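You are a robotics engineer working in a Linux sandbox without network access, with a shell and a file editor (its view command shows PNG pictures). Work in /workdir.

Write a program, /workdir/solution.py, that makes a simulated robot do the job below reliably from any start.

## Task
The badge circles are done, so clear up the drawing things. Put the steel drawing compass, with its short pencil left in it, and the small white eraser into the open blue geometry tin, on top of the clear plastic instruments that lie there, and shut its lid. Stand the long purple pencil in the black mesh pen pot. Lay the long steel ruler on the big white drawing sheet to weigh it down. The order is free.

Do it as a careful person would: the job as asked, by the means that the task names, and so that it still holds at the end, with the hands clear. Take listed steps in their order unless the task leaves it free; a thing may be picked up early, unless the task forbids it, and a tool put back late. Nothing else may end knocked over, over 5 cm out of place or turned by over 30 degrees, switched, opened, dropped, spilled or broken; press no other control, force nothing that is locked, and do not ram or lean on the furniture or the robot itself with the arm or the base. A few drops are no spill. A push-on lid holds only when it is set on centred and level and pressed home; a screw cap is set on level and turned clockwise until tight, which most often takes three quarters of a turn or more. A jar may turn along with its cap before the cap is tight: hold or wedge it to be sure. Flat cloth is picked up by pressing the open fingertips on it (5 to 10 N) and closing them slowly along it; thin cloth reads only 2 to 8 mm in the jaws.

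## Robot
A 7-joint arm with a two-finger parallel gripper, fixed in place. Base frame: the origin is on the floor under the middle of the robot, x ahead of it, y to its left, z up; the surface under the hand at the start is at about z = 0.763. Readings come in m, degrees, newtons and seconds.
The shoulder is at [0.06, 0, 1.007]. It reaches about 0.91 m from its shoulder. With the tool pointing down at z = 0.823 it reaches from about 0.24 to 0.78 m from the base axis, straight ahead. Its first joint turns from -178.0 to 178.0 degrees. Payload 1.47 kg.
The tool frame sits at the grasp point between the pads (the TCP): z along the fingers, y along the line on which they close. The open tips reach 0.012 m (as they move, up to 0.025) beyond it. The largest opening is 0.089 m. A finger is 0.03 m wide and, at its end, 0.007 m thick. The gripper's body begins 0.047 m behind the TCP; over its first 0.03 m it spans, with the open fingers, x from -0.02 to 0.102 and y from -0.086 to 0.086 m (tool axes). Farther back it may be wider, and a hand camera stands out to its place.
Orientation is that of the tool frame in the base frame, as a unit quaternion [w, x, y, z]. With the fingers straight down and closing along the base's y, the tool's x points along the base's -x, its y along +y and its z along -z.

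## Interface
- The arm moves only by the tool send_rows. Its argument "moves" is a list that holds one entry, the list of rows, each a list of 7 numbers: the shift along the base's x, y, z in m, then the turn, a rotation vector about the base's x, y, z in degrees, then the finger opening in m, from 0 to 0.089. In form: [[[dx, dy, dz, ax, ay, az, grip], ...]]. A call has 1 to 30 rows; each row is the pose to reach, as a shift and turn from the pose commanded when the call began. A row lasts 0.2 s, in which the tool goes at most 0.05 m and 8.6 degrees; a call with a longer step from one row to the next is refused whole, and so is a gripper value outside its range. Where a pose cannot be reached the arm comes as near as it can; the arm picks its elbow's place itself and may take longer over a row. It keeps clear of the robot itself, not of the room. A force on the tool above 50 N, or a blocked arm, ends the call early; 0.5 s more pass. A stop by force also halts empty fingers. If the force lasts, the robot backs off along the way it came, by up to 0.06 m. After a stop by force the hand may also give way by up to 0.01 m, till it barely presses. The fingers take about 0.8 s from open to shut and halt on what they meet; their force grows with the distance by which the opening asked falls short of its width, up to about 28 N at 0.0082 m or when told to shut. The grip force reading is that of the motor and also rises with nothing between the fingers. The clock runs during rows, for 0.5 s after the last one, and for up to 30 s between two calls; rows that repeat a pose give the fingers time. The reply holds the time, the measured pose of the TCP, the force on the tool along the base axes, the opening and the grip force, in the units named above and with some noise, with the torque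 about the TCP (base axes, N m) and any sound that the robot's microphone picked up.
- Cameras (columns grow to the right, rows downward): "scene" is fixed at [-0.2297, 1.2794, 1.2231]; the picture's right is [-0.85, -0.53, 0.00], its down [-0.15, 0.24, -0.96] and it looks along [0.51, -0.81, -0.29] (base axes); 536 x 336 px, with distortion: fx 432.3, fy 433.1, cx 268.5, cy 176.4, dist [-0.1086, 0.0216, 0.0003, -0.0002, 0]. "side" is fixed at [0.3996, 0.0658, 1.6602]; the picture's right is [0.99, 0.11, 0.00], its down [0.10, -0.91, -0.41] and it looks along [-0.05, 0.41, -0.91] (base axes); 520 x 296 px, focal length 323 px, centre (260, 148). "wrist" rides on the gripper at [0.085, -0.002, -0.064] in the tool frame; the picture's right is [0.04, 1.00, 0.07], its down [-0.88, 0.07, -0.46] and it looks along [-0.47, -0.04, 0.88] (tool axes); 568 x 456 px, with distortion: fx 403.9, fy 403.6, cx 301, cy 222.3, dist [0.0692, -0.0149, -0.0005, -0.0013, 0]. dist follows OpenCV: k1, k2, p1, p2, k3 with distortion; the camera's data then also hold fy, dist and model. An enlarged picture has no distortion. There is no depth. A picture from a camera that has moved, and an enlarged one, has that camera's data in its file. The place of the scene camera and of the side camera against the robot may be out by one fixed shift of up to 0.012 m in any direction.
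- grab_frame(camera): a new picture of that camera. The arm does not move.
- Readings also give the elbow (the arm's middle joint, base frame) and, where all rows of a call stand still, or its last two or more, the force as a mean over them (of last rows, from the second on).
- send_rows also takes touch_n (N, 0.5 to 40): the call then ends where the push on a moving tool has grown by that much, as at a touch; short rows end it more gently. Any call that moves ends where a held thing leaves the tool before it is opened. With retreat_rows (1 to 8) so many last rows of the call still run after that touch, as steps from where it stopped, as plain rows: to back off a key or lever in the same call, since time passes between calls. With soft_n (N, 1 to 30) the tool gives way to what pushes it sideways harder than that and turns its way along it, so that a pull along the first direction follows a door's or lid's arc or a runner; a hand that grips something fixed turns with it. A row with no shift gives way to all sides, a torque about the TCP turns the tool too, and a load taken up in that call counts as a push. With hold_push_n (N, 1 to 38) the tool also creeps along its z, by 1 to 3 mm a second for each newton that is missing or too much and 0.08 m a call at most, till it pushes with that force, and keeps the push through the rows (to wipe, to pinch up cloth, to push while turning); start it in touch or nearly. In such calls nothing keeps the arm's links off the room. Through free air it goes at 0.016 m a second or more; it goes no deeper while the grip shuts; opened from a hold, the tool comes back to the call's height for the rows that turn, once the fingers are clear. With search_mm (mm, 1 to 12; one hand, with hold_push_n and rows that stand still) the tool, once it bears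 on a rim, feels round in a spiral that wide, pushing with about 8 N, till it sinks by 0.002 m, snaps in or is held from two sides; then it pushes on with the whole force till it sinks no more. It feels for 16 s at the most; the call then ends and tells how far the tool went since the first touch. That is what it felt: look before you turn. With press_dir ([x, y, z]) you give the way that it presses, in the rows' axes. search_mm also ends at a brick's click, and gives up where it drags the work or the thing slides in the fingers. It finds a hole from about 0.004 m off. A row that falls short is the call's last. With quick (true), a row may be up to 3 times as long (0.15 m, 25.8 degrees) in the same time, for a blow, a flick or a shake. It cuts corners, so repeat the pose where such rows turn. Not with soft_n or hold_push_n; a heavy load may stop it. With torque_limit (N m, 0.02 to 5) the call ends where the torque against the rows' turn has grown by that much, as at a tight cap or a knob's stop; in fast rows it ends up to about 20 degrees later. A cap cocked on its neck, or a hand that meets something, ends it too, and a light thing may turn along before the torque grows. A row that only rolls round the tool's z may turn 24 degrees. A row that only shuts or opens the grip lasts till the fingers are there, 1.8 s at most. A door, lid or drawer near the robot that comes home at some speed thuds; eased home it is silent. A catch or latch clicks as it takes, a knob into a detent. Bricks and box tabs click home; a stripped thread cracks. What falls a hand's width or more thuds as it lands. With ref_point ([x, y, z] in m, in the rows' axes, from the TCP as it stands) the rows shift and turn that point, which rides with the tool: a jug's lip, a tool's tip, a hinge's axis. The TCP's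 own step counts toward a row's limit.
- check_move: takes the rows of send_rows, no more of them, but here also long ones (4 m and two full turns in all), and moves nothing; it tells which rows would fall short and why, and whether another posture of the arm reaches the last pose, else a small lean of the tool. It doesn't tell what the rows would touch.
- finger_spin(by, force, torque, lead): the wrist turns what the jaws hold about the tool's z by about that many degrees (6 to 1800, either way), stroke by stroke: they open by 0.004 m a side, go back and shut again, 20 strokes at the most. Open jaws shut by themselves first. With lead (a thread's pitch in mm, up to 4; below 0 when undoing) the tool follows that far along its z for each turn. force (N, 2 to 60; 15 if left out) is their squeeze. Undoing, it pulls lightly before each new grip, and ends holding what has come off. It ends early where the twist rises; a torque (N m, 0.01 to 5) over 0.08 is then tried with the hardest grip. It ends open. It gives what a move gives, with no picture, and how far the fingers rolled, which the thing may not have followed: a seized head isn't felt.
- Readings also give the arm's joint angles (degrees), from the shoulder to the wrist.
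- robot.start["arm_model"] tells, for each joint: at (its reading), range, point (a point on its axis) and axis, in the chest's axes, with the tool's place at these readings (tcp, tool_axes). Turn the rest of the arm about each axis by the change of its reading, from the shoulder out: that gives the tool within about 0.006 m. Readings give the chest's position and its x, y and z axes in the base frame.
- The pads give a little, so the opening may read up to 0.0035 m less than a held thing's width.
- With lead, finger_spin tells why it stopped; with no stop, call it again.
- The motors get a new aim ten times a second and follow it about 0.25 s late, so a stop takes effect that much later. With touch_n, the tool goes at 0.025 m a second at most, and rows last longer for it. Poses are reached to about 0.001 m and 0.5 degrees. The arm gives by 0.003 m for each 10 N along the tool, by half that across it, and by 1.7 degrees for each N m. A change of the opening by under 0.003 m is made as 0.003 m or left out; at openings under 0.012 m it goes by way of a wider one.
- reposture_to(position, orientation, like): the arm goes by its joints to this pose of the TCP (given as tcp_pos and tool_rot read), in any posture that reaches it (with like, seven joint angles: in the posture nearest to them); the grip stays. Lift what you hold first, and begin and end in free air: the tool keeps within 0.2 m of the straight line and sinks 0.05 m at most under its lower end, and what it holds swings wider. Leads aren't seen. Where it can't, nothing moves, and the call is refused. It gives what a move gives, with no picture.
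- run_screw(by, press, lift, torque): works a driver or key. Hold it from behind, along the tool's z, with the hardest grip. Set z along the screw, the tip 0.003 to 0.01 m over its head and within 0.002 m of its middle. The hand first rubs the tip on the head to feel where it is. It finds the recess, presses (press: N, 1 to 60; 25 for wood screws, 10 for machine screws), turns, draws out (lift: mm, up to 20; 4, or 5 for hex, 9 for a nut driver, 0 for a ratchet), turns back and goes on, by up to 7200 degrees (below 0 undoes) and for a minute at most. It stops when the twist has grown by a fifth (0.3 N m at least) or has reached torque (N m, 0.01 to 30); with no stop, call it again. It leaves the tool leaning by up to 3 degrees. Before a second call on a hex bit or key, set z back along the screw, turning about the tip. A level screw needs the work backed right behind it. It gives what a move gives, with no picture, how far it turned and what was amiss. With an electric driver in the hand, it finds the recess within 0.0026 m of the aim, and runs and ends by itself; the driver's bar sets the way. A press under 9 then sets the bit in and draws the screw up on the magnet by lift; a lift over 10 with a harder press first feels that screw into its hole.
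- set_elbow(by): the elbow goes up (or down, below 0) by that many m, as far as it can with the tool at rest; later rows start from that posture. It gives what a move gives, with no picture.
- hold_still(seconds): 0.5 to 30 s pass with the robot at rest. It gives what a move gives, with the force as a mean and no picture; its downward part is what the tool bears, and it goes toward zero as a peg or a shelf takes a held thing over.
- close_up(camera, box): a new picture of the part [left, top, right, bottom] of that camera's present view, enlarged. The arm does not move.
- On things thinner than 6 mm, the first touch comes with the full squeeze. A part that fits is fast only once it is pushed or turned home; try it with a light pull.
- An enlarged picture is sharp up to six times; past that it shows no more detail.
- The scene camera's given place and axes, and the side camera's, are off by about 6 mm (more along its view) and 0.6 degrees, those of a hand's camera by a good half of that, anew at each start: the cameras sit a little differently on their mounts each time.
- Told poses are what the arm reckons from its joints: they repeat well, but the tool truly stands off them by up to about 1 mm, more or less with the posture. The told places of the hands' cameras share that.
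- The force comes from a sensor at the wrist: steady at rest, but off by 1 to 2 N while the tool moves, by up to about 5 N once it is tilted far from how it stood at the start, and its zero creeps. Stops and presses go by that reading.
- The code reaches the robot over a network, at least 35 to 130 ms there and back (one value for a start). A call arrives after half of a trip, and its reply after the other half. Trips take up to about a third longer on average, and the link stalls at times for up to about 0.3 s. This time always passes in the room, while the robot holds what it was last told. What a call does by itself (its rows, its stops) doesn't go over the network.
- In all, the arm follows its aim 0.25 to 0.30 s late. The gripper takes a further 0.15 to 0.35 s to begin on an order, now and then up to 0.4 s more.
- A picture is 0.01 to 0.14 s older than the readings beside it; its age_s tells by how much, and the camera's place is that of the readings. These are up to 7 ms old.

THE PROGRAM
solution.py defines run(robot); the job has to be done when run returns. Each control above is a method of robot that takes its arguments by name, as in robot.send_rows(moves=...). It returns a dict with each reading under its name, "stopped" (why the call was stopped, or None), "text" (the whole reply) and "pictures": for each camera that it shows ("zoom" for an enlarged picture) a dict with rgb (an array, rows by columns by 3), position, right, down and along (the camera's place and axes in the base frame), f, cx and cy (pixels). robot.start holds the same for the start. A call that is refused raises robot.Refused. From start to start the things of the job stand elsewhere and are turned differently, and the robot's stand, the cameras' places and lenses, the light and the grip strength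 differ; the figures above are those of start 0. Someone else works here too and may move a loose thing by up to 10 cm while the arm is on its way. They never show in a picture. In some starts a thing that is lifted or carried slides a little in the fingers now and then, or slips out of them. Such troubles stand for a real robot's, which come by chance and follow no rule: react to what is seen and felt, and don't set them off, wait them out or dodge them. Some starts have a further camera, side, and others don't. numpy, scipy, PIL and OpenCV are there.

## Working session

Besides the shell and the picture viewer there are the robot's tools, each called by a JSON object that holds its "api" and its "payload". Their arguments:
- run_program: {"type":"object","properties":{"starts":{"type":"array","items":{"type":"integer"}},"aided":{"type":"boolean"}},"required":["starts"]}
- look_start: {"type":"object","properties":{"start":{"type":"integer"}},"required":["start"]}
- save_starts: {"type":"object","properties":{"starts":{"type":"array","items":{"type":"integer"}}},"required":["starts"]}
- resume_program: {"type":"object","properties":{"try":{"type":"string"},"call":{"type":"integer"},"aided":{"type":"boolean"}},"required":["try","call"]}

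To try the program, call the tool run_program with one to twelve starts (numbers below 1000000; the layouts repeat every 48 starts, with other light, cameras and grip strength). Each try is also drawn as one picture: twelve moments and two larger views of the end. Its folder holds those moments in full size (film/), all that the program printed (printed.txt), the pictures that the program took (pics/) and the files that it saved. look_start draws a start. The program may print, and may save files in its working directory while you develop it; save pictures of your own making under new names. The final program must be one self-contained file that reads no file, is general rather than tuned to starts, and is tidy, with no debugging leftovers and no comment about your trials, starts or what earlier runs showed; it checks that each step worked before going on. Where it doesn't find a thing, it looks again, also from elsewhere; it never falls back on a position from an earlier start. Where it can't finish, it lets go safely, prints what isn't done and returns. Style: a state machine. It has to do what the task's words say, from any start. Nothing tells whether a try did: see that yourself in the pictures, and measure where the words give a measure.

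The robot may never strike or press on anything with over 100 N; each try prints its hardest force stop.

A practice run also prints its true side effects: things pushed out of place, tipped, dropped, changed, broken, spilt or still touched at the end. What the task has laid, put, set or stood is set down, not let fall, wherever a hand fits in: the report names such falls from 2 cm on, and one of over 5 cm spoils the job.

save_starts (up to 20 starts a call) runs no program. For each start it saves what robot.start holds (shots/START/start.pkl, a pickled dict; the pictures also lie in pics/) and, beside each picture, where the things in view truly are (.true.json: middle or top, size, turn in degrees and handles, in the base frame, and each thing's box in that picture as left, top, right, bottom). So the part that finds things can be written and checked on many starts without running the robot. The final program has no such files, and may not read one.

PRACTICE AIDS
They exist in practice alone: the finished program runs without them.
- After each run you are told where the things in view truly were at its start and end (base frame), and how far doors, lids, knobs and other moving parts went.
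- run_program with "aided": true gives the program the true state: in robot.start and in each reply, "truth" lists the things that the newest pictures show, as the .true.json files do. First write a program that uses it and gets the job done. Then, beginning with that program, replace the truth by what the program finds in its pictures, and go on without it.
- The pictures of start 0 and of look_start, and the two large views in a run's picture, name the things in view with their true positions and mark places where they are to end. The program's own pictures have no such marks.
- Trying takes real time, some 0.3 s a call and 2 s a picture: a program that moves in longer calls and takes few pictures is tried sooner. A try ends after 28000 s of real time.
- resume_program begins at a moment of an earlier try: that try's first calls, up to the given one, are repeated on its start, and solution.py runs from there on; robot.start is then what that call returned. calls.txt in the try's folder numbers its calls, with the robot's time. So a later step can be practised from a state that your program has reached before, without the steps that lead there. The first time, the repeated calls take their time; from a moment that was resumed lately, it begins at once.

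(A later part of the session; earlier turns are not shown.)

```bash
cd /workdir && cat src/c_arm.py src/d_desk.py
```

```text
# ----------------------------------------------------------------------- arm

def hand_points(opening):
    """Points on the outside of the hand, in the tool frame: tips, links, camera, box and body."""
    gap = opening / 2
    return np.vstack([
        lattice((-0.015, 0.015), (-gap - 0.007, gap + 0.007), [tip_reach(opening)]),
        lattice((-0.02, 0.02), (-gap - 0.046, -gap - 0.02, gap + 0.02, gap + 0.046), [-0.035]),
        lattice((0.06, 0.105), (-0.045, 0, 0.045), (-0.047, -0.09)),
        lattice([-0.055], (-0.04, 0, 0.04), (-0.075, -0.115)),
        lattice((-0.045, 0.045), (-0.045, 0.045), (-0.16, -0.2, -0.24))])


def swing(*poses):
    """A route through the poses that leads round the first axis and keeps the wrist off its stop."""
    def polar(pose):
        angle = azimuth(pose.tcp)
        attitude = Rotation.from_matrix(turn(UP, -angle) @ pose.axes @ tool(0).T)
        return np.array([angle, distance(pose.tcp, SHOULDER), pose.tcp[2],
                         *attitude.as_euler("XYZ", degrees=True)])

    def pose_of(angle, radius, z, *attitude):
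        rotation = Rotation.from_euler("XYZ", attitude, degrees=True).as_matrix()
        return Pose(SHOULDER + heading(angle) * radius + UP * z,
                    turn(UP, angle) @ rotation @ tool(0))

    route = []
    for start, goal in zip(poses, poses[1:]):
        first, last = polar(start), polar(goal)
        count = max(np.linalg.norm(goal.tcp - start.tcp) / 0.025, np.abs(last - first).max() / 6)
        route += [pose_of(*values) for values in np.linspace(first, last, int(count) + 2)]
    return route


def between(start, goal):
    """The shift and the turn, as a rotation vector, that lead from one pose to another."""
    spin = Rotation.from_matrix(goal.axes @ start.axes.T).as_rotvec(degrees=True)
    return goal.tcp - start.tcp, spin


class Arm:
    """Moves the tool through poses and keeps the newest readings."""

    def __init__(self, robot):
        self.robot, self.grip = robot, WIDE_OPEN
        self.felt_slip = self.heard_click = False
        self._note(robot.start)

    def _note(self, reply):
        axes = Rotation.from_quat(np.roll(reply["tool_rot"], -1)).as_matrix()
        self.pose = Pose(np.array(reply["tcp_pos"], float), axes)
        self.opening, self.force = reply["grip_width"], np.array(reply["force"], float)
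        self.joints = list(reply["joint angles"])
        self.stopped = reply.get("stopped") or ""
        self.felt_slip |= "left the tool" in self.stopped
        self.heard_click |= "click" in reply.get("text", "")

    def _row(self, pose):
        return [float(value) for value in (*np.concatenate(between(self.pose, pose)), self.grip)]

    def _send(self, poses, step, **stops):
        path = [self.pose]
        for goal in poses:
            start = path[-1]
            shift, spin = between(start, goal)
            count = int(max(np.linalg.norm(shift) / step, np.linalg.norm(spin) / 6.5)) + 1
            path += [Pose(start.tcp + shift * part,
                          Rotation.from_rotvec(spin * part, degrees=True).as_matrix() @ start.axes)
                     for part in np.arange(1, count + 1) / count]
        for first in range(1, len(path), 30):
            if not self.is_at(path[first - 1], 0.008, 2):
                return
            rows = [self._row(pose) for pose in path[first:first + 30]]
            self._note(self.robot.send_rows(moves=[rows], **stops))
            if self.stopped:
                return

    def is_at(self, pose, slack, angle_slack):
        shift, spin = between(self.pose, pose)
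        return np.linalg.norm(shift) < slack and np.linalg.norm(spin) < angle_slack

    def gets_to(self, *poses, step=0.04, **stops):
        """Goes through the poses in straight lines, a step in each row; tells if it arrives."""
        self._send(poses, step, **stops)
        return not self.stopped and self.is_at(poses[-1], 0.008, 4)

    def move(self, *poses, **how):
        if self.gets_to(*poses, **how):
            return
        if self.stopped:
            raise Setback(f"the arm was {self.stopped}")
        raise Stuck("a pose is out of reach")

    def feel_down(self, depth, force, step=0.001):
        """Lowers the tool slowly until it pushes with that force; tells whether it does."""
        self._send([self.pose.raised(-depth)], step, touch_n=force)
        return "force" in self.stopped

    def rise(self, height, step=0.01):
        self._send([self.pose.raised(height)], step)

        self.grip = opening
        self._send([self.pose], 1)

    def reaches(self, *poses):
        """Whether the arm can swing to the first pose and go on, without being stretched."""
        route = swing(self.pose, poses[0])[5::8]
        for pose in poses:
            spare = 0.012 if distance(pose.tcp, SHOULDER) > 0.55 else 0.0
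            route.append(pose.shifted(heading(azimuth(pose.tcp)) * spare))
        return "would fall short" not in self.robot.check_move(moves=[list(map(self._row, route))])

    def straighten(self, pose):
        """If the upper arm is twisted or the elbow has sunk, goes to the pose in a plain posture."""
        if abs(self.joints[2]) + abs(self.joints[4]) > 20 or self.joints[3] < STRAIGHT_ELBOW:
            quaternion = np.roll(Rotation.from_matrix(pose.axes).as_quat(), 1)
            with suppress(self.robot.Refused):
                self._note(self.robot.reposture_to(
                    position=pose.tcp.tolist(), orientation=quaternion.tolist(),
                    like=[azimuth(pose.tcp), 0, 0, 100, 0, 60, 0]))

    def picture(self):
        self._send([self.pose] * 2, 1)
        return self.robot.grab_frame(camera="wrist")["pictures"]["wrist"]


# ---------------------------------------------------------------------- desk

# A fit has to reach near_score close to where the thing was last, far_score elsewhere, and
# glimpse_score in the part that the camera sees from close by.
# To measure a thing, the camera looks down from look_height on its point aim.
Thing = namedtuple("Thing", "shapes near_score far_score glimpse_score look_height aim",
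                   defaults=[(0, 0, 0)])
THINGS = {"tin": Thing([TIN, SHUT_TIN], 0.54, 0.58, 0.6, 0.36, (0, -0.045, 0)),
          "pot": Thing([POT], 0.36, 0.42, None, 0.36),
          "compass": Thing(COMPASSES, 0.45, 0.55, 0.35, 0.28, (0.035, 0, 0)),
          "eraser": Thing([ERASER], 0.65, 0.8, 0.35, 0.28),
          "pencil": Thing([PENCIL], 0.5, 0.6, 0.5, 0.30),
          "ruler": Thing([RULER, RULER_ON_PAPER], 0.45, 0.5, 0.35, 0.42),
          "sheet": Thing([SHEET], 0.6, 0.6, 0.7, 0.44)}


class Desk:
    """What is known of the desk and the things on it, and the looking that finds it out."""

    def __init__(self, arm):
        self.arm, self.optics = arm, Optics()
        self.places = {}
        self.missed_at = {}             # places at which things seemed to be gone
        self.scooped_at = []            # points at which the hand has tried to take the ruler
        self.lid = 0                    # opening angle of the tin's lid
        self.load = np.empty((0, 3))    # points of what the hand holds, in the tool frame
        self.view, self.overview = None, []
        # The near edge, with its x into the desk. Until it is seen, the hand shows that way.
        self.edge = Place(SHOULDER, azimuth(arm.pose.tcp))

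    @property
    def z(self):
        return self.optics.desk_z

    def heights(self, points, margin):
        """How high things stand within a margin around each of the points."""
        heights = np.zeros(len(points))
        if "tin" in self.places:
            x, y, _ = self.places["tin"].local(points).T
            heights[slab(TIN_LENGTH, TIN_WIDTH)(x, y) < margin] = TIN_HEIGHT
            lean = -TIN_WIDTH * cos(self.lid)
            lid = slab(TIN_LENGTH, abs(lean) + 0.01)(x, y - (TIN_WIDTH + lean) / 2)
            heights[lid < margin] = TIN_HEIGHT + (TIN_WIDTH + 0.01) * sin(self.lid)
        for name, radius, top in (("pot", POT_RADIUS, POT_HEIGHT),
                                  ("pencil's top", 0.026, PENCIL_LENGTH)):
            if name in self.places:
                near = distance(points, self.places[name].at) < radius + margin
                heights = np.maximum(heights, near * (top + 0.005))
        return heights

    def is_clear(self, poses, opening):
        """Whether the hand above its fingers keeps off the tall things in these poses."""
        points = np.vstack([pose.world(hand_points(opening)[4:]) for pose in poses])
        heights = self.heights(points, 0.012)
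        return np.all((heights == 0) | (points[:, 2] > self.z + heights))

    def lifts(self, route):
        """How far each pose has to be raised for the hand and its load to pass over things."""
        body = np.vstack([hand_points(max(self.arm.opening, self.arm.grip)), self.load])
        points = np.vstack([pose.world(body) for pose in route])
        heights = self.heights(points, 0.03)
        lacking = self.z + heights + np.where(heights > 0, 0.033, 0.018) - points[:, 2]
        return maximum_filter1d(lacking.reshape(len(route), -1).max(axis=1, initial=0.0), 3)

    def travel(self, *poses):
        """Takes the hand and its load through the poses, over whatever stands in the way."""
        route = swing(self.arm.pose, *poses)
        self.arm.move(*map(Pose.raised, route, self.lifts(route)), poses[-1])

    def carry_low(self, goal):
        """Takes the ruler to a pose, between the tall things rather than over them.

        Its free end is held up on the way, as it may sag in the jaws."""
        direct = [pose.turned(pose.tcp, np.cross(pose.axes[:, 0], UP), 11)
                  for pose in swing(self.arm.pose, goal)]
        bends = direct[len(direct) // 5], direct[-len(direct) // 6]
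        ways = [[pose.turned(pose.tcp, UP, angle).shifted(self.edge.across * aside)
                 for pose in bends] + direct[-1:]
                for aside, angle in product(np.linspace(-0.16, 0.16, 9), (0, 20, -20, 40, -40))]
        ways.sort(key=lambda way: np.sum(self.lifts(swing(self.arm.pose, *way)) + 0.004))
        self.travel(*next((way for way in ways if self.arm.reaches(*way)), [goal.raised(0.05)]))
        self.arm.move(goal, step=0.01)

    def look(self):
        self.view = View(self.arm.picture(), self.optics, self.arm.pose, self.arm.opening)
        return self.view

    def look_at(self, point, height, swivel=0.0):
        """Looks down on a point, or obliquely at it where the arm cannot get over it."""
        angle, radius = azimuth(point), distance(point, SHOULDER) - 0.03
        stand = np.clip(radius, 0.40, 0.74)
        axes = tool(angle + swivel, 28 + bearing([height, radius - stand]))
        goal = pose_with(CAMERA, SHOULDER + heading(angle) * stand + UP * (self.z + height), axes)
        if not len(self.load):
            self.arm.grip = WIDE_OPEN
        self._straighten_if_high(goal)
        self.travel(goal)
        self._straighten_if_high(goal)
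        return self.look()

    def _straighten_if_high(self, goal):
        if not len(self.load) and min(goal.tcp[2], self.arm.pose.tcp[2]) > self.z + 0.225:
            self.arm.straighten(goal)

    def sweep(self, radius, angles):
        """Takes a new overview from high above, at these angles from the way into the desk."""
        self.overview = [self.look_at(SHOULDER + heading(self.edge.yaw + angle) * radius, 0.55)
                         for angle in angles]

    def holds(self, points):
        """Which of the points lie on the part of the desk that is within reach."""
        return (self.edge.local(points)[..., 0] > 0) & (distance(points, SHOULDER) < 0.9)

    def off_sheet(self, points):
        return self.places["sheet"].outside(points, SHEET_LENGTH, SHEET_WIDTH)

    def off_tin(self, points):
        return self.places["tin"].outside(points, TIN_LENGTH, TIN_WIDTH)

    def spot_in_overview(self, name, avoid=SHOULDER):
        """The likeliest place of a thing on the desk, away from a point to avoid."""
        middle = at_height(np.mean([view.told_place for view in self.overview], axis=0), self.z)
        return best_of(search(self.overview, shape, middle, 0.55,
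                              lambda grid: self.holds(grid) & (distance(grid, avoid) > 0.1))
                       for shape in THINGS[name].shapes)

    def _guesses(self, name):
        """Where to look for a thing, and the score it needs there."""
        thing = THINGS[name]
        if name in self.places:
            yield self.places[name], thing.near_score
        else:
            yield self.spot_in_overview(name), thing.far_score
        for radius, angles in ((0.62, (35, 10, -15, -40)), (0.46, (-50, -20, 15, 50))):
            self.sweep(radius, angles)
            likeliest = self.spot_in_overview(name)
            yield likeliest, thing.far_score
            yield self.spot_in_overview(name, avoid=likeliest.at), thing.far_score

    def locate(self, name):
        """Finds a thing and measures its place from close above."""
        thing = THINGS[name]
        for guess, needed in self._guesses(name):
            aside = np.zeros(3)
            for side in (1, -1, 1):
                inward = self.edge.along * max(0.1 - self.edge.local(guess.at)[0], 0)
                self.look_at(guess.world(thing.aim) + inward + aside, thing.look_height)
                place = self.seek(name, guess.at, 0.13)
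                if place.score > 0.7 * needed and distance(place.at, guess.at) > 0.04:
                    guess, aside = place, np.zeros(3)
                elif place.score > needed:
                    self.note(name, place, self.view)
                    return self.places[name]
                else:
                    aside = heading(azimuth(guess.at) + 90 * side) * 0.06
        raise Setback(f"the {name} is not to be seen")

    def seek(self, name, point, radius):
        """The likeliest place of a thing near a point, in the newest view."""
        return best_of(search([self.view], shape, at_height(point, self.z), radius, self.holds)
                       for shape in THINGS[name].shapes)

    def note(self, name, place, view):
        if name == "tin":
            self.lid = 0 if place.shape is SHUT_TIN else lid_angle(view, place)
        # A shut tin does not show its hinge, which is on the side where it was before.
        if place.shape is SHUT_TIN and place.along @ self.places.get(name, place).along < 0:
            place = Place(place.at, place.yaw + 180, SHUT_TIN, place.score)
        self.places[name] = place

    def confirm(self, name):
        """Makes sure, from where the hand is, that a thing on the desk has not been moved."""
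        known = self.places[name]
        if name != "tin" and self.off_tin(known.body()).min() < 0:
            return
        place = fit([self.look()], known)
        along, across, _ = np.abs(known.local(place.at))
        if place.score < THINGS[name].glimpse_score * place.seen or along > 0.015 or across > 0.005:
            self.miss(name)

    def miss(self, name):
        """Reports a thing as moved, unless it seemed so before and was found there again."""
        before, self.missed_at[name] = self.missed_at.get(name), self.places[name]
        if not before or distance(before.at, self.places[name].at) > 0.005:
            raise Moved(f"the {name} is no longer where it was")

    def bare_spot(self):
        """The middle of the widest patch of bare desk within easy reach."""
        room = Room(self.overview, self.edge)
        gaps = np.minimum(room.gaps, self.edge.local(room.grid)[..., 0] - 0.04)
        best = np.argmax(gaps * (np.abs(distance(room.grid, SHOULDER) - 0.54) < 0.09))
        return at_height(room.grid.reshape(-1, 3)[best], self.z)

    def survey(self):
        """Finds the tall things, the desk's height and edge, and the errors of the camera."""
        for radius, angles in ((0.45, (-15, 15)), (0.58, (43, 17, -9, -35))):
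            self.sweep(radius, angles)
            self.edge = desk_edge(self.overview, self.z)
        self.optics.white = paper_colour(self.overview, self.spot_in_overview("sheet"))
        calibrate(self.optics, self.overview, 0.01)
        for name in ("tin", "pot"):
            place = self.spot_in_overview(name)
            self.note(name, place, min(self.overview,
                                       key=lambda view: distance(view.told_place, place.at)))
        spot = self.bare_spot()
        low_views = [self.look_at(spot, 0.26, swivel) for swivel in (70, -70)]
        calibrate(self.optics, self.overview + low_views, 0.01)

        self.arm.grip = 0.02
        self.travel(pose_with((0, 0, tip_reach(0.02)), at_height(spot, self.z + 0.03),
                              tool(azimuth(spot))))
        if not self.arm.feel_down(0.06, 3, step=0.0015):
            raise Setback("the fingers did not meet the desk")
        self.optics.desk_z = self.arm.pose.tcp[2] - tip_reach(self.arm.opening) - 0.0005
        self.arm.rise(0.04)
        calibrate(self.optics, self.overview + low_views, 0.0001)
        self.edge = desk_edge(self.overview, self.z)


# --------------------------------------------------------------------- ruler

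JUT_DEPTH = 0.032       # how far inside the edge the ruler's middle stays when its end juts out
SCOOP_PITCH, SCOOP_OPENING = 32, 0.045


class Scoop:
    """How the hand takes the ruler by the end that juts over the desk's edge."""

    def __init__(self, edge, ruler, spare=0.0):
        """With spare, the hand's route takes that much more room than it needs."""
        self.ruler = ruler = Place(ruler.at, ruler.yaw + 180 * (ruler.along @ edge.along > 0), RULER)
        slant, square = ruler.across @ edge.along, max(-ruler.along @ edge.along, 0.01)
        to_air = (edge.local(ruler.at)[0] + 0.024 * abs(slant) + 0.007) / square
        self.reach, self.side = max(to_air + FINGER_HALF_WIDTH, 0.075), -1 if slant > 0 else 1
        grip = self.pose(ruler, SCOOP_PITCH, 0.023).raised(-0.007)
        beside = grip.shifted(self.side * ruler.across * (0.045 + spare) - UP * spare / 3)
        self.route = [self.pose(ruler).raised(0.045), beside.raised(0.05), beside, grip]
        self.wrist_room = distance(grip.world([0, 0, -0.25]), SHOULDER) - 0.15 - spare

    def pose(self, ruler, pitch=80, depth=0.028):
        """The pose with the jaws on the ruler's faces and its far edge at depth past the TCP."""
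        z = -self.side * ruler.across * cos(pitch) - UP * sin(pitch)
        axes = np.column_stack([-ruler.along, np.cross(ruler.along, z), z])
        far_edge = ruler.world([self.reach, -self.side * RULER_WIDTH / 2, 0])
        return pose_with((0, 0, depth), far_edge, axes)

    def is_possible(self, desk):
        tries = sum(distance(point, self.ruler.at) < 0.02 for point in desk.scooped_at)
        return (self.reach < 0.13 and self.wrist_room > 0 and tries < 2
                and desk.is_clear(self.route, SCOOP_OPENING) and desk.arm.reaches(*self.route))


def slides(desk, ruler):
    """Ways to slide the ruler past other things until it juts over the edge, easiest first.

    Yields each way, a list of places, with its effort."""
    cell, twist = 0.01, 15
    room = Room(desk.overview, desk.edge, ruler)
    depths, offsets = JUT_DEPTH + cell * np.arange(45), cell * np.arange(-60, 61)
    middles = desk.edge.world(lattice(depths, offsets, [0])).reshape(len(depths), -1, 3)
    yaws = desk.edge.yaw + np.arange(0, 180, twist)
    spine = np.linspace(-0.5, 0.5, 31) * (RULER_LENGTH - 0.012)
    gaps = np.array([room.around(middles[..., None, :] + np.outer(spine, heading(yaw))).min(axis=2)
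                     for yaw in yaws]) - RULER_WIDTH / 2
    from_arm, from_pot = distance(middles, SHOULDER), distance(middles, desk.places["pot"].at)
    toll = (1 + 10 * ramp(gaps, 0.02, 0.004) + 200 * ramp(gaps, 0.004, -0.012)
            + 50 * ramp(from_pot, 0.14, 0.08) + 200 * (np.abs(from_arm - 0.46) > 0.24))
    turning_toll = 20 * ramp(from_pot, 0.19, 0.14)

    def place_of(node):
        return Place(middles[node[1:]], yaws[node[0]], RULER)

    nearest = distance(middles, ruler.at).argmin()
    first = (round((ruler.yaw - yaws[0]) / twist) % len(yaws), *divmod(int(nearest), len(offsets)))
    yaws[first[0]] = ruler.yaw
    moves = [(0, i, j, np.hypot(i, j)) for i, j in product((-1, 0, 1), repeat=2) if i or j]
    moves += [(-1, 0, 0, 6), (1, 0, 0, 6)]
    queue, came_from = [(0.0, first, first)], {}
    while queue:
        effort, node, before = heapq.heappop(queue)
        if node in came_from:
            continue
        came_from[node] = before
        if node[1] == 0 and node[2] % 3 == 0 and 0.6 < abs(cos(node[0] * twist)) < 0.9:
            way = [node]
            while way[-1] != first:
                way.append(came_from[way[-1]])
            yield [ruler] + [place_of(step) for step in reversed(way)], effort
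        for k, i, j, length in moves:
            after = ((node[0] + k) % len(yaws), node[1] + i, node[2] + j)
            if 0 <= after[1] < len(depths) and 0 <= after[2] < len(offsets):
                price = toll[after] + abs(k) * turning_toll[after[1:]]
                heapq.heappush(queue, (effort + length * price, after, node))


def useful_slides(desk, ruler):
    """Ways to places where the ruler can be taken, first the easy ones that leave some leeway."""
    def cost(option):
        (way, effort), leeway = option
        cramped = max(0.06 - Scoop(desk.edge, way[-1]).wrist_room, 0)
        return effort + 500 * cramped - 400 * leeway

    for (way, _), leeway in sorted(product(slides(desk, ruler), (1, 0.3)), key=cost):
        ends = (Place(way[-1].at, way[-1].yaw + error * leeway) for error in (-6, 6))
        if all(Scoop(desk.edge, end, spare=0.015 * leeway).is_possible(desk) for end in ends):
            yield way


def legs(desk, way):
    """Where to press on the ruler and how much of its way to lead it, the most useful first.

    Pressed off its middle it cannot be turned, but that keeps the hand away from tall things
    and the load off the sheet or the tin, which would come along."""
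    def is_firm(point):
        return desk.edge.local(point)[0] > 0.01 and desk.off_sheet(point) > RULER_WIDTH / 2

    ruler, body = way[0], way[0].body()
    parts = [way[:3 + int(share * len(way))] for share in (1, 0.7, 0.4, 0.2)]
    straight = list(takewhile(lambda place: place.yaw == ruler.yaw, way[:10]))
    spots = list(lattice((0, 0.09, -0.09, 0.13, -0.13), [0], [0]))
    propped = body[np.minimum(desk.off_sheet(body), desk.off_tin(body)) < 0]
    if len(propped):
        spots.sort(key=lambda spot: -distance(ruler.world(spot), propped).min())
    for spot in spots:
        for part in [straight] if spot.any() else parts:
            leg = list(takewhile(lambda place: is_firm(place.world(spot)), part))
            if len(leg) >= min(3, len(way)):
                yield ruler.world(spot), leg


def presses(point, yaw):
    """Poses of shut fingers that stand on a point: upright, or slanting where it is far off."""
    if distance(point, SHOULDER) > 0.69:
        return [pose_with((-FINGER_HALF_WIDTH, 0, tip_reach(0)), point, tool(azimuth(point), 22))]
    yaws = [yaw + angle for angle in np.arange(0, 360, 22.5) if angle % 180]
    return [pose_with((0, 0, tip_reach(0)), point, tool(yaw)) for yaw in outward_first(yaws, point)]


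def walk(press, way, inward):
    """Poses of fingers that press on the ruler and lead it along a way.

    A ruler under the fingers turns only about one of its ends, so each turn is made
    half about one end and half about the other, and a little too far, as the ruler lags."""
    poses = [press]
    for start, goal in zip(way, way[1:]):
        angle = 1.12 * wrap(2 * (goal.yaw - start.yaw)) / 2
        bulge = start.across * np.copysign(0.23 * sin(angle / 2), start.across @ inward)
        halfway = Place((start.at + goal.at) / 2 + bulge, start.yaw + angle / 2)
        poses += [poses[-1].carried(start, step)
                  for step in (halfway, Place(goal.at, start.yaw + angle))]
    return poses
```

```bash
cd /workdir && cat src/e_job.py
```

```text
# ------------------------------------------------------------- state machine

HOVER = 0.036           # height from which the hand goes straight down
RULER_HOVER = 0.028     # height at which the ruler is carried
ROUNDS = 16             # times that a chore is taken up before it is left undone
PATIENCE = 150          # setbacks after which the whole job is given up
LID_WIDE = 112          # the lid is leaned back this far to make room for the hand

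GOALS = {"compass": "the compass is not in the tin",
         "eraser": "the eraser is not in the tin",
         "lid": "the tin's lid is not shut",
         "pencil": "the long pencil is not in the pen pot",
         "ruler": "the ruler is not on the drawing sheet"}

Grasp = namedtuple("Grasp", "pose width")
# With the tool in the pose rest, the held thing would lie at place.
Held = namedtuple("Held", "place rest width")


def pinch(point, yaw, pitch, width):
    """A grasp whose fingertips stand on the desk on both sides of a point."""
    heel = point - heading(yaw) * np.interp(pitch, (0, 24), (FINGER_HALF_WIDTH, 0.006))
    return Grasp(pose_with((-FINGER_HALF_WIDTH, 0, tip_reach(width + 0.016)), heel,
                           tool(yaw, pitch)), width)


class Job:
    """The state machine: each state is a method that returns the next state."""

    def __init__(self, robot):
        self.robot, self.arm = robot, Arm(robot)
        self.desk = Desk(self.arm)
        self.done, self.rounds = set(), Counter()
        self.chore = self.held = self.trouble = None
        self.eraser_end = -1    # the end of the tin that the compass leaves free
        self.tin_before = {}    # for a chore: a view of the tin without its thing, and the tin's place
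        self.scoop, self.ruler_carried = None, False

    def run(self):
        state, setbacks = self.choose, 0
        while state and setbacks < PATIENCE:
            try:
                state = state()
            except (Setback, self.robot.Refused) as trouble:
                print(f"{self.chore}: {trouble}")
                self.trouble, setbacks = trouble, setbacks + 1
                state = self.put_down_here if state == self.set_aside else self.recover
        for chore, complaint in GOALS.items():
            if chore not in self.done:
                print(f"Not done: {complaint}.")

    def choose(self):
        for self.chore, state in (("survey", self.survey), ("compass", self.make_room),
                                  ("eraser", self.make_room), ("lid", self.look_at_lid),
                                  ("pencil", self.look_in_pot), ("ruler", self.look_at_sheet)):
            needs = {"survey": set(), "lid": {"compass", "eraser"}}.get(self.chore, {"survey"})
            if self.chore not in self.done and needs <= self.done and self.rounds[self.chore] < ROUNDS:
                self.rounds[self.chore] += 1
                return state
        return self.withdraw

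    def tick_off(self):
        self.done.add(self.chore)
        return self.choose

    def survey(self):
        self.desk.survey()
        return self.tick_off

    def withdraw(self):
        self.arm.rise(max(0.0, self.desk.z + 0.28 - self.arm.pose.tcp[2]), step=0.03)

    def recover(self):
        """Gets the hand off the desk and sees whether it still holds its thing."""
        arm, desk = self.arm, self.desk
        if self.held:
            arm.set_grip(0)
            # The ruler is too thin for the opening alone to tell that it is gone.
            if arm.opening < EMPTY and (arm.felt_slip or self.chore != "ruler"):
                desk.places[self.chore] = Place(arm.pose.world(desk.load).mean(axis=0), 0.0)
                self.forget_load()
        arm.rise(np.clip(desk.z + 0.075 - arm.pose.tcp[2], 0.0, HOVER))
        if isinstance(self.trouble, Stuck):
            self.withdraw()
            arm.straighten(arm.pose)
        if not self.held:
            return self.choose
        return self.aim_anew if isinstance(self.trouble, Moved) else self.set_aside

    def aim_anew(self):
        """Finds the place again that the held thing is to go to."""
        target, state = {"ruler": ("sheet", self.lay_ruler),
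                         "pencil": ("pot", self.stand_pencil)}.get(self.chore,
                                                                   ("tin", self.lay_in_tin))
        self.desk.locate(target)
        return state

    def set_aside(self):
        """Takes the held thing to a bare spot, so that it can be picked up afresh."""
        place, spot = self.held.place, self.desk.bare_spot()
        aside = Place(spot, place.yaw + azimuth(spot) - azimuth(place.at))
        self.desk.travel(self.held.rest.carried(place, aside).raised(HOVER))
        return self.put_down_here

    def put_down_here(self):
        arm, desk = self.arm, self.desk
        arm.feel_down(arm.pose.tcp[2] - desk.z, 2.5, step=0.0015)
        desk.places[self.chore] = Place(arm.pose.world(desk.load).mean(axis=0), 0.0)
        self.let_go(0.06, 0.003)
        arm.rise(0.05)
        return self.choose

    # Steps that several chores share.

    def take(self, place, grasps):
        """Picks a thing up with one of the grasps that are free and in reach."""
        arm, desk = self.arm, self.desk
        usable = (grasp for grasp in grasps if desk.is_clear([grasp.pose], grasp.width + 0.016)
                  and arm.reaches(grasp.pose.raised(HOVER + 0.005), grasp.pose))
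        grasp = next(usable, None)
        if grasp is None:
            raise Setback("the hand cannot get at it")
        arm.grip = grasp.width + 0.016
        desk.travel(grasp.pose.raised(HOVER))
        desk.confirm(self.chore)
        self.touch_down(grasp.pose, 0.007, 3)
        if grasp.width > 0.01:
            arm.rise(tip_reach(grasp.width) - tip_reach(arm.opening) + 0.001)
        arm.set_grip(0)
        if arm.stopped or abs(arm.opening - grasp.width) > 0.004:
            arm.set_grip(grasp.width + 0.016)
            raise Setback("the fingers missed it")
        self.hold(place, arm.pose)
        arm.move(arm.pose.raised(HOVER), step=0.01)

    def hold(self, place, rest):
        self.held, self.arm.felt_slip = Held(place, rest, self.arm.opening), False
        self.desk.load = rest.local(place.body()[::10])

    def check_hold(self):
        if self.arm.felt_slip or self.arm.opening < self.held.width - 0.004:
            raise Setback("it has slipped in the fingers")

    def forget_load(self):
        self.held, self.desk.load = None, np.empty((0, 3))

    def touch_down(self, pose, slack, force):
        """Lowers the tool until it touches, which has to be within slack of the pose."""
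        self.arm.move(pose.raised(slack), step=0.004, touch_n=force + 2)
        if not self.arm.feel_down(2 * slack, force):
            raise Setback(f"no touch where one was due {self.arm.stopped}")

    def let_go(self, opening, rise):
        """Opens the fingers a little above what they would rub on."""
        self.arm.rise(rise)
        self.arm.set_grip(opening)
        self.forget_load()

    # The tin.

    def lid_pose(self, tin, point, edge):
        """Upright fingers whose front (+1) or back (-1) edge has its tip at a point."""
        return pose_with((edge * FINGER_HALF_WIDTH, 0, tip_reach(self.arm.grip)), point,
                         tool(tin.yaw - 90))

    def make_room(self):
        """Leans the lid well back, so that the hand fits over the tin."""
        tin = self.desk.locate("tin")
        if self.desk.lid < 60:
            raise Setback("the tin is not open")
        if self.desk.lid < LID_WIDE - 6:
            self.arm.grip = 0.04
            start, end = (self.lid_pose(tin, lid_point(tin, angle, TIN_WIDTH, proud) - UP * 0.015, -1)
                          for angle, proud in ((self.desk.lid, -0.028), (LID_WIDE, -0.007)))
            self.desk.travel(start.raised(0.05))
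            self.desk.confirm("tin")
            self.arm.move(start, step=0.005, touch_n=5)
            self.arm.move(end, start, step=0.005)
            self.desk.locate("tin")
            if self.desk.lid < LID_WIDE - 9:
                raise Setback("the lid did not lean back")
        return self.look_in_tin

    def look_in_tin(self):
        """Sees whether the thing lies well in the tin, or else where it has to be picked up."""
        desk, tin = self.desk, self.desk.places["tin"]
        pick = self.pick_compass if self.chore == "compass" else self.pick_eraser
        desk.view.mark_changes(tin, *self.tin_before.setdefault(self.chore, (desk.view, tin)))
        place = desk.seek(self.chore, tin.at, 0.1)
        outside = desk.off_tin(place.body()) > 0
        if place.score < 0.35 or outside.mean() > 0.8:
            desk.locate(self.chore)
            return pick
        desk.places[self.chore] = place
        if outside.any():
            return pick
        if self.chore == "compass":
            lengthwise = tin.local(place.body())[:, 0]
            self.eraser_end = -np.sign(lengthwise.min() + lengthwise.max())
        elif np.sum(place.outside(desk.places["compass"].body(), 0.036, 0.016) < 0) > 20:
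            return pick
        return self.tick_off

    def pick_compass(self):
        compass = self.desk.places["compass"]
        head = compass.world([-0.002, 0, 0])
        self.take(compass, [pinch(head, yaw, pitch, 0.017) for pitch in (0, 8, 16, 24)
                            for yaw in outward_first((compass.yaw, compass.yaw + 180), head)])
        return self.lay_in_tin

    def pick_eraser(self):
        eraser = self.desk.places["eraser"]
        self.take(eraser, [pinch(eraser.at, yaw, pitch, width) for pitch in (0, 8, 16, 24, 32, 40)
                           for turns, width in (((0, 180), 0.019), ((90, 270), 0.039))
                           for yaw in outward_first(np.add(eraser.yaw, turns), eraser.at)[:1]])
        return self.lay_in_tin

    def berths(self, tin):
        """The places in the tin that the held thing may take."""
        if self.chore == "eraser":
            spot = tin.world([0.063 * self.eraser_end, -0.002, 0.003])
            return [Place(spot, tin.yaw + angle) for angle in (90, 270)]
        body = self.held.place.local(self.held.place.body())
        pivot = [-0.056, -(body[:, 1].min() + body[:, 1].max()) / 2, 0]
        middles = [Place(tin.world([0, -0.003, 0.003]), tin.yaw + angle) for angle in (180, 0)]
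        return [Place(middle.world(pivot), middle.yaw) for middle in middles]

    def lay_in_tin(self):
        arm, desk, tin = self.arm, self.desk, self.desk.places["tin"]
        poses = []
        for berth in self.berths(tin):
            pose = self.held.rest.carried(self.held.place, berth)
            if abs(pose.axes[:, 1] @ tin.across) > 0.7:
                pose = pose.turned(berth.at, tin.along, 6)     # knuckles away from the lid
            elif pose.axes[:, 0] @ tin.across < 0:
                pitch = np.degrees(np.arcsin(pose.axes[2, 0]))
                pose = pose.turned(berth.at, pose.axes[:, 1], -pitch)
            else:
                continue                                       # the camera would meet the lid
            poses.append(pose)
        poses.sort(key=lambda pose: -pose.axes[:, 0] @ heading(azimuth(tin.at)))
        for pose in poses:
            over = pose.raised(HOVER)
            before = over.shifted(-0.07 * tin.across)
            if arm.reaches(before, over, pose):
                break
        else:
            raise Setback("the hand cannot reach into the tin")
        desk.travel(before)
        arm.move(over, step=0.012)
        desk.confirm("tin")
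        self.check_hold()
        self.touch_down(pose, 0.014, 2.5)
        self.let_go(self.held.width + 0.009, 0.001)
        arm.move(arm.pose.raised(HOVER), before.raised(0.02), step=0.01)
        return self.choose

    def look_at_lid(self):
        """The lid is shut once it is seen to be down and its catch has been heard."""
        is_down = self.desk.locate("tin").shape is SHUT_TIN
        return self.tick_off if is_down and self.arm.heard_click else self.shut_lid

    def shut_lid(self):
        """Pushes the lid down along its arc and presses it until the catch clicks."""
        arm, desk, tin = self.arm, self.desk, self.desk.places["tin"]
        arm.grip = 0.02
        behind = self.lid_pose(tin, lid_point(tin, max(desk.lid, 80) + 4, 0.08, 0.018), 1)
        desk.travel(behind.raised(0.05).shifted(-0.105 * tin.across))
        desk.confirm("tin")
        arm.move(behind.raised(0.05))
        arm.move(behind, step=0.005, touch_n=5)
        arm.move(*(self.lid_pose(tin, lid_point(tin, angle, 0.078, 0.002), 1)
                   for angle in np.linspace(85, 12, 8)), step=0.005, touch_n=10)
        arm.feel_down(0.03, 3)
        gap = arm.pose.tcp[2] - tip_reach(arm.opening) - desk.z - TIN_HEIGHT
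        if gap > 0.012:
            raise Setback("something is in the way of the lid")
        for force in (20, 30, 40):
            arm.feel_down(0.025, force)
            if arm.heard_click:
                break
        arm.rise(0.04)
        return self.choose

    # The pencil.

    def look_in_pot(self):
        """Sees whether the pencil's purple shows over the pot's floor, and where on the rim."""
        desk, pot = self.desk, self.desk.locate("pot")
        floor = desk_grid(pot.at + UP * 0.02, POT_RADIUS, 0.001)
        inside = distance(floor, pot.at) < POT_RADIUS - 0.003
        purple = mosaic([desk.view], "purple", floor)[0][inside] > 0
        if "pencil" not in desk.places or np.count_nonzero(purple) < 40:
            return self.pick_pencil
        rim = pot.world([heading(angle) * POT_RADIUS + UP * POT_HEIGHT for angle in range(360)])
        crossing = mosaic([desk.view], "purple", rim[None])[0].argmax()
        desk.places["pencil's top"] = Place(rim[crossing], 0.0)
        return self.tick_off

    def pick_pencil(self):
        """Takes the pencil near one end, with the tool slanting towards the other."""
        pencil = self.desk.locate("pencil")
        self.take(pencil, [pinch(pencil.at - heading(yaw) * 0.055, yaw, pitch, 0.0077)
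                           for pitch in (14, 24)
                           for yaw in outward_first((pencil.yaw, pencil.yaw + 180), pencil.at)])
        return self.stand_pencil

    def stand_pencil(self):
        arm, desk, rest = self.arm, self.desk, self.held.rest
        pot = desk.places["pot"]
        held_yaw = bearing(rest.axes[:, 0])
        end = self.held.place.at + heading(held_yaw) * PENCIL_LENGTH / 2 + UP * 0.004
        upright = rest.turned(end, rest.axes[:, 1], -74)
        for swivel in (-110, 110, -90, 90, -130, 130, -70, 70):
            yaw = azimuth(pot.at) + swivel
            foot = pot.at + heading(yaw) * 0.012 + UP * 0.004
            over, inside = (upright.carried(Place(end, held_yaw), Place(point, yaw))
                            for point in (pot.at + UP * (POT_HEIGHT + 0.03), foot))
            if arm.reaches(over, inside):
                break
        else:
            raise Setback("the hand cannot reach over the pot")
        desk.travel(over)
        self.check_hold()
        self.touch_down(inside, 0.022, 2)
        if not rim_hides_pencil(desk.look(), pot):
            desk.miss("pot")
        arm.move(arm.pose.raised(0.001).turned(foot, arm.pose.axes[:, 1], 8), step=0.004)
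        self.let_go(0.04, 0.0)
        arm.move(arm.pose.shifted(-0.06 * arm.pose.axes[:, 2]).raised(0.05), step=0.02)
        desk.places["pencil"] = pot
        return self.choose

    # The ruler.

    def look_at_sheet(self):
        """Sees whether the ruler lies on the sheet, from several sides as glare may hide it."""
        desk, sheet = self.desk, self.desk.locate("sheet")
        whole = desk.view
        for aside in (0, 0.12, -0.12) if self.ruler_carried else ():
            view = desk.look_at(sheet.world([aside, 0, 0]), 0.36) if aside else whole
            piece = search([view], RULER_PIECE, sheet.at, 0.06, desk.holds)
            if piece.score > 0.3 and abs(piece.local(sheet.at)[1]) < 0.07:
                line = piece.world(lattice(np.arange(-0.3, 0.3, 0.001), [0], [0]))
                steel = mosaic([whole], "steel", line[None])[0][0] > 0
                overhang = 0.001 * np.count_nonzero(steel & (desk.off_sheet(line) > 0))
                return self.tick_off if overhang < 0.09 else self.size_up_ruler
        return self.size_up_ruler

    def size_up_ruler(self):
        ruler = self.desk.locate("ruler")
        if np.mean(self.desk.off_sheet(ruler.body()) < 0) > 0.6:
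            return self.tick_off
        self.scoop = Scoop(self.desk.edge, ruler)
        return self.pick_ruler if self.scoop.is_possible(self.desk) else self.slide_ruler

    def slide_ruler(self):
        """Slides the ruler under the fingertips until one end juts over the desk's edge."""
        arm, desk, ruler = self.arm, self.desk, self.desk.places["ruler"]
        desk.sweep(0.45, (47, 15, -17, -49))
        desk.look_at(ruler.at, 0.42)
        options = ((press, leg) for slide in useful_slides(desk, ruler)
                   for point, leg in legs(desk, slide) for press in presses(point, ruler.yaw))
        for press, way in options:
            poses = walk(press, way, desk.edge.along)
            if desk.is_clear(poses, 0) and arm.reaches(*poses[::len(poses) // 12 + 1], poses[-1]):
                break
        else:
            raise Setback("the hand cannot lead it to the edge")
        arm.set_grip(0)
        self.hover_over_ruler(press.raised(HOVER))
        self.touch_down(press, 0.012, 3)
        arm.rise(-0.005)
        arm.move(*walk(arm.pose, way, desk.edge.along), step=0.0075)
        arm.rise(0.04)
        desk.places["ruler"] = way[-1]
        return self.choose

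    def hover_over_ruler(self, pose):
        """Goes to a pose over the ruler and makes sure of its place, looking along it to an end."""
        arm, desk, ruler = self.arm, self.desk, self.desk.places["ruler"]
        askance = pose.turned(pose.tcp, ruler.across, np.copysign(25, pose.axes[:, 0] @ ruler.along))
        desk.travel(askance if desk.is_clear([askance], 0) and arm.reaches(askance) else pose)
        desk.confirm("ruler")
        if lengthwise_misfit(desk.view, ruler, desk.edge) > 0.02:
            desk.miss("ruler")
        arm.move(pose)

    def pick_ruler(self):
        arm, desk, scoop = self.arm, self.desk, self.scoop
        above, *approach, grip = scoop.route
        desk.scooped_at.append(scoop.ruler.at)
        arm.grip = SCOOP_OPENING
        desk.travel(above)
        desk.confirm("ruler")
        arm.move(*approach, step=0.02)
        if arm.gets_to(grip, step=0.005, touch_n=5):
            arm.set_grip(0.02)
            arm.grip = 0
            arm.rise(0.004)
            arm.set_grip(0)
        if not EMPTY < arm.opening < 0.005:
            arm.set_grip(SCOOP_OPENING)
            arm.move(*approach[::-1], above, step=0.01)
            raise Setback("the fingers missed it")
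        self.hold(scoop.ruler, scoop.pose(scoop.ruler))
        self.ruler_carried = True
        arm.move(grip.raised(0.035), self.held.rest.raised(RULER_HOVER), step=0.006)
        return self.lay_ruler

    def lay_ruler(self):
        """Sets the ruler's long edge down on the sheet and lets it sink flat."""
        arm, desk, sheet = self.arm, self.desk, self.desk.places["sheet"]
        ruler = self.scoop.ruler
        for (angles, nearer), pitch in product((((33, 147, 213, 327), 0), ((0, 180), 0.05)),
                                               (80, 70, 60)):
            middle = sheet.at - heading(azimuth(sheet.at)) * nearer
            yaws = sorted(np.add(sheet.yaw, angles), key=lambda yaw: abs(wrap(yaw - ruler.yaw)))
            poses = (self.scoop.pose(Place(middle, yaw), pitch) for yaw in yaws)
            pose = next((pose for pose in poses if desk.is_clear([pose], 0.06)
                         and arm.reaches(pose.raised(0.06), pose)), None)
            if pose:
                break
        else:
            raise Setback("the hand cannot reach the sheet")
        desk.carry_low(pose.raised(RULER_HOVER))
        desk.confirm("sheet")
        self.check_hold()
        arm.gets_to(self.just_over_paper(pose, 0.012), step=0.003, touch_n=2.5)
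        for opening in np.arange(0.012, 0.061, 0.008):
            arm.set_grip(opening)
            self.forget_load()
            arm.move(self.just_over_paper(pose, opening + 0.008), step=0.004)
        arm.rise(0.05)
        desk.places["ruler"] = Place(middle, 0.0)
        return self.choose

    def just_over_paper(self, pose, opening):
        """The pose at the height where the fingers, so far open, stay just off the sheet."""
        return pose.raised(self.desk.z + 0.004 - pose.world(hand_points(opening))[:, 2].min())


def run(robot):
    Job(robot).run()
```

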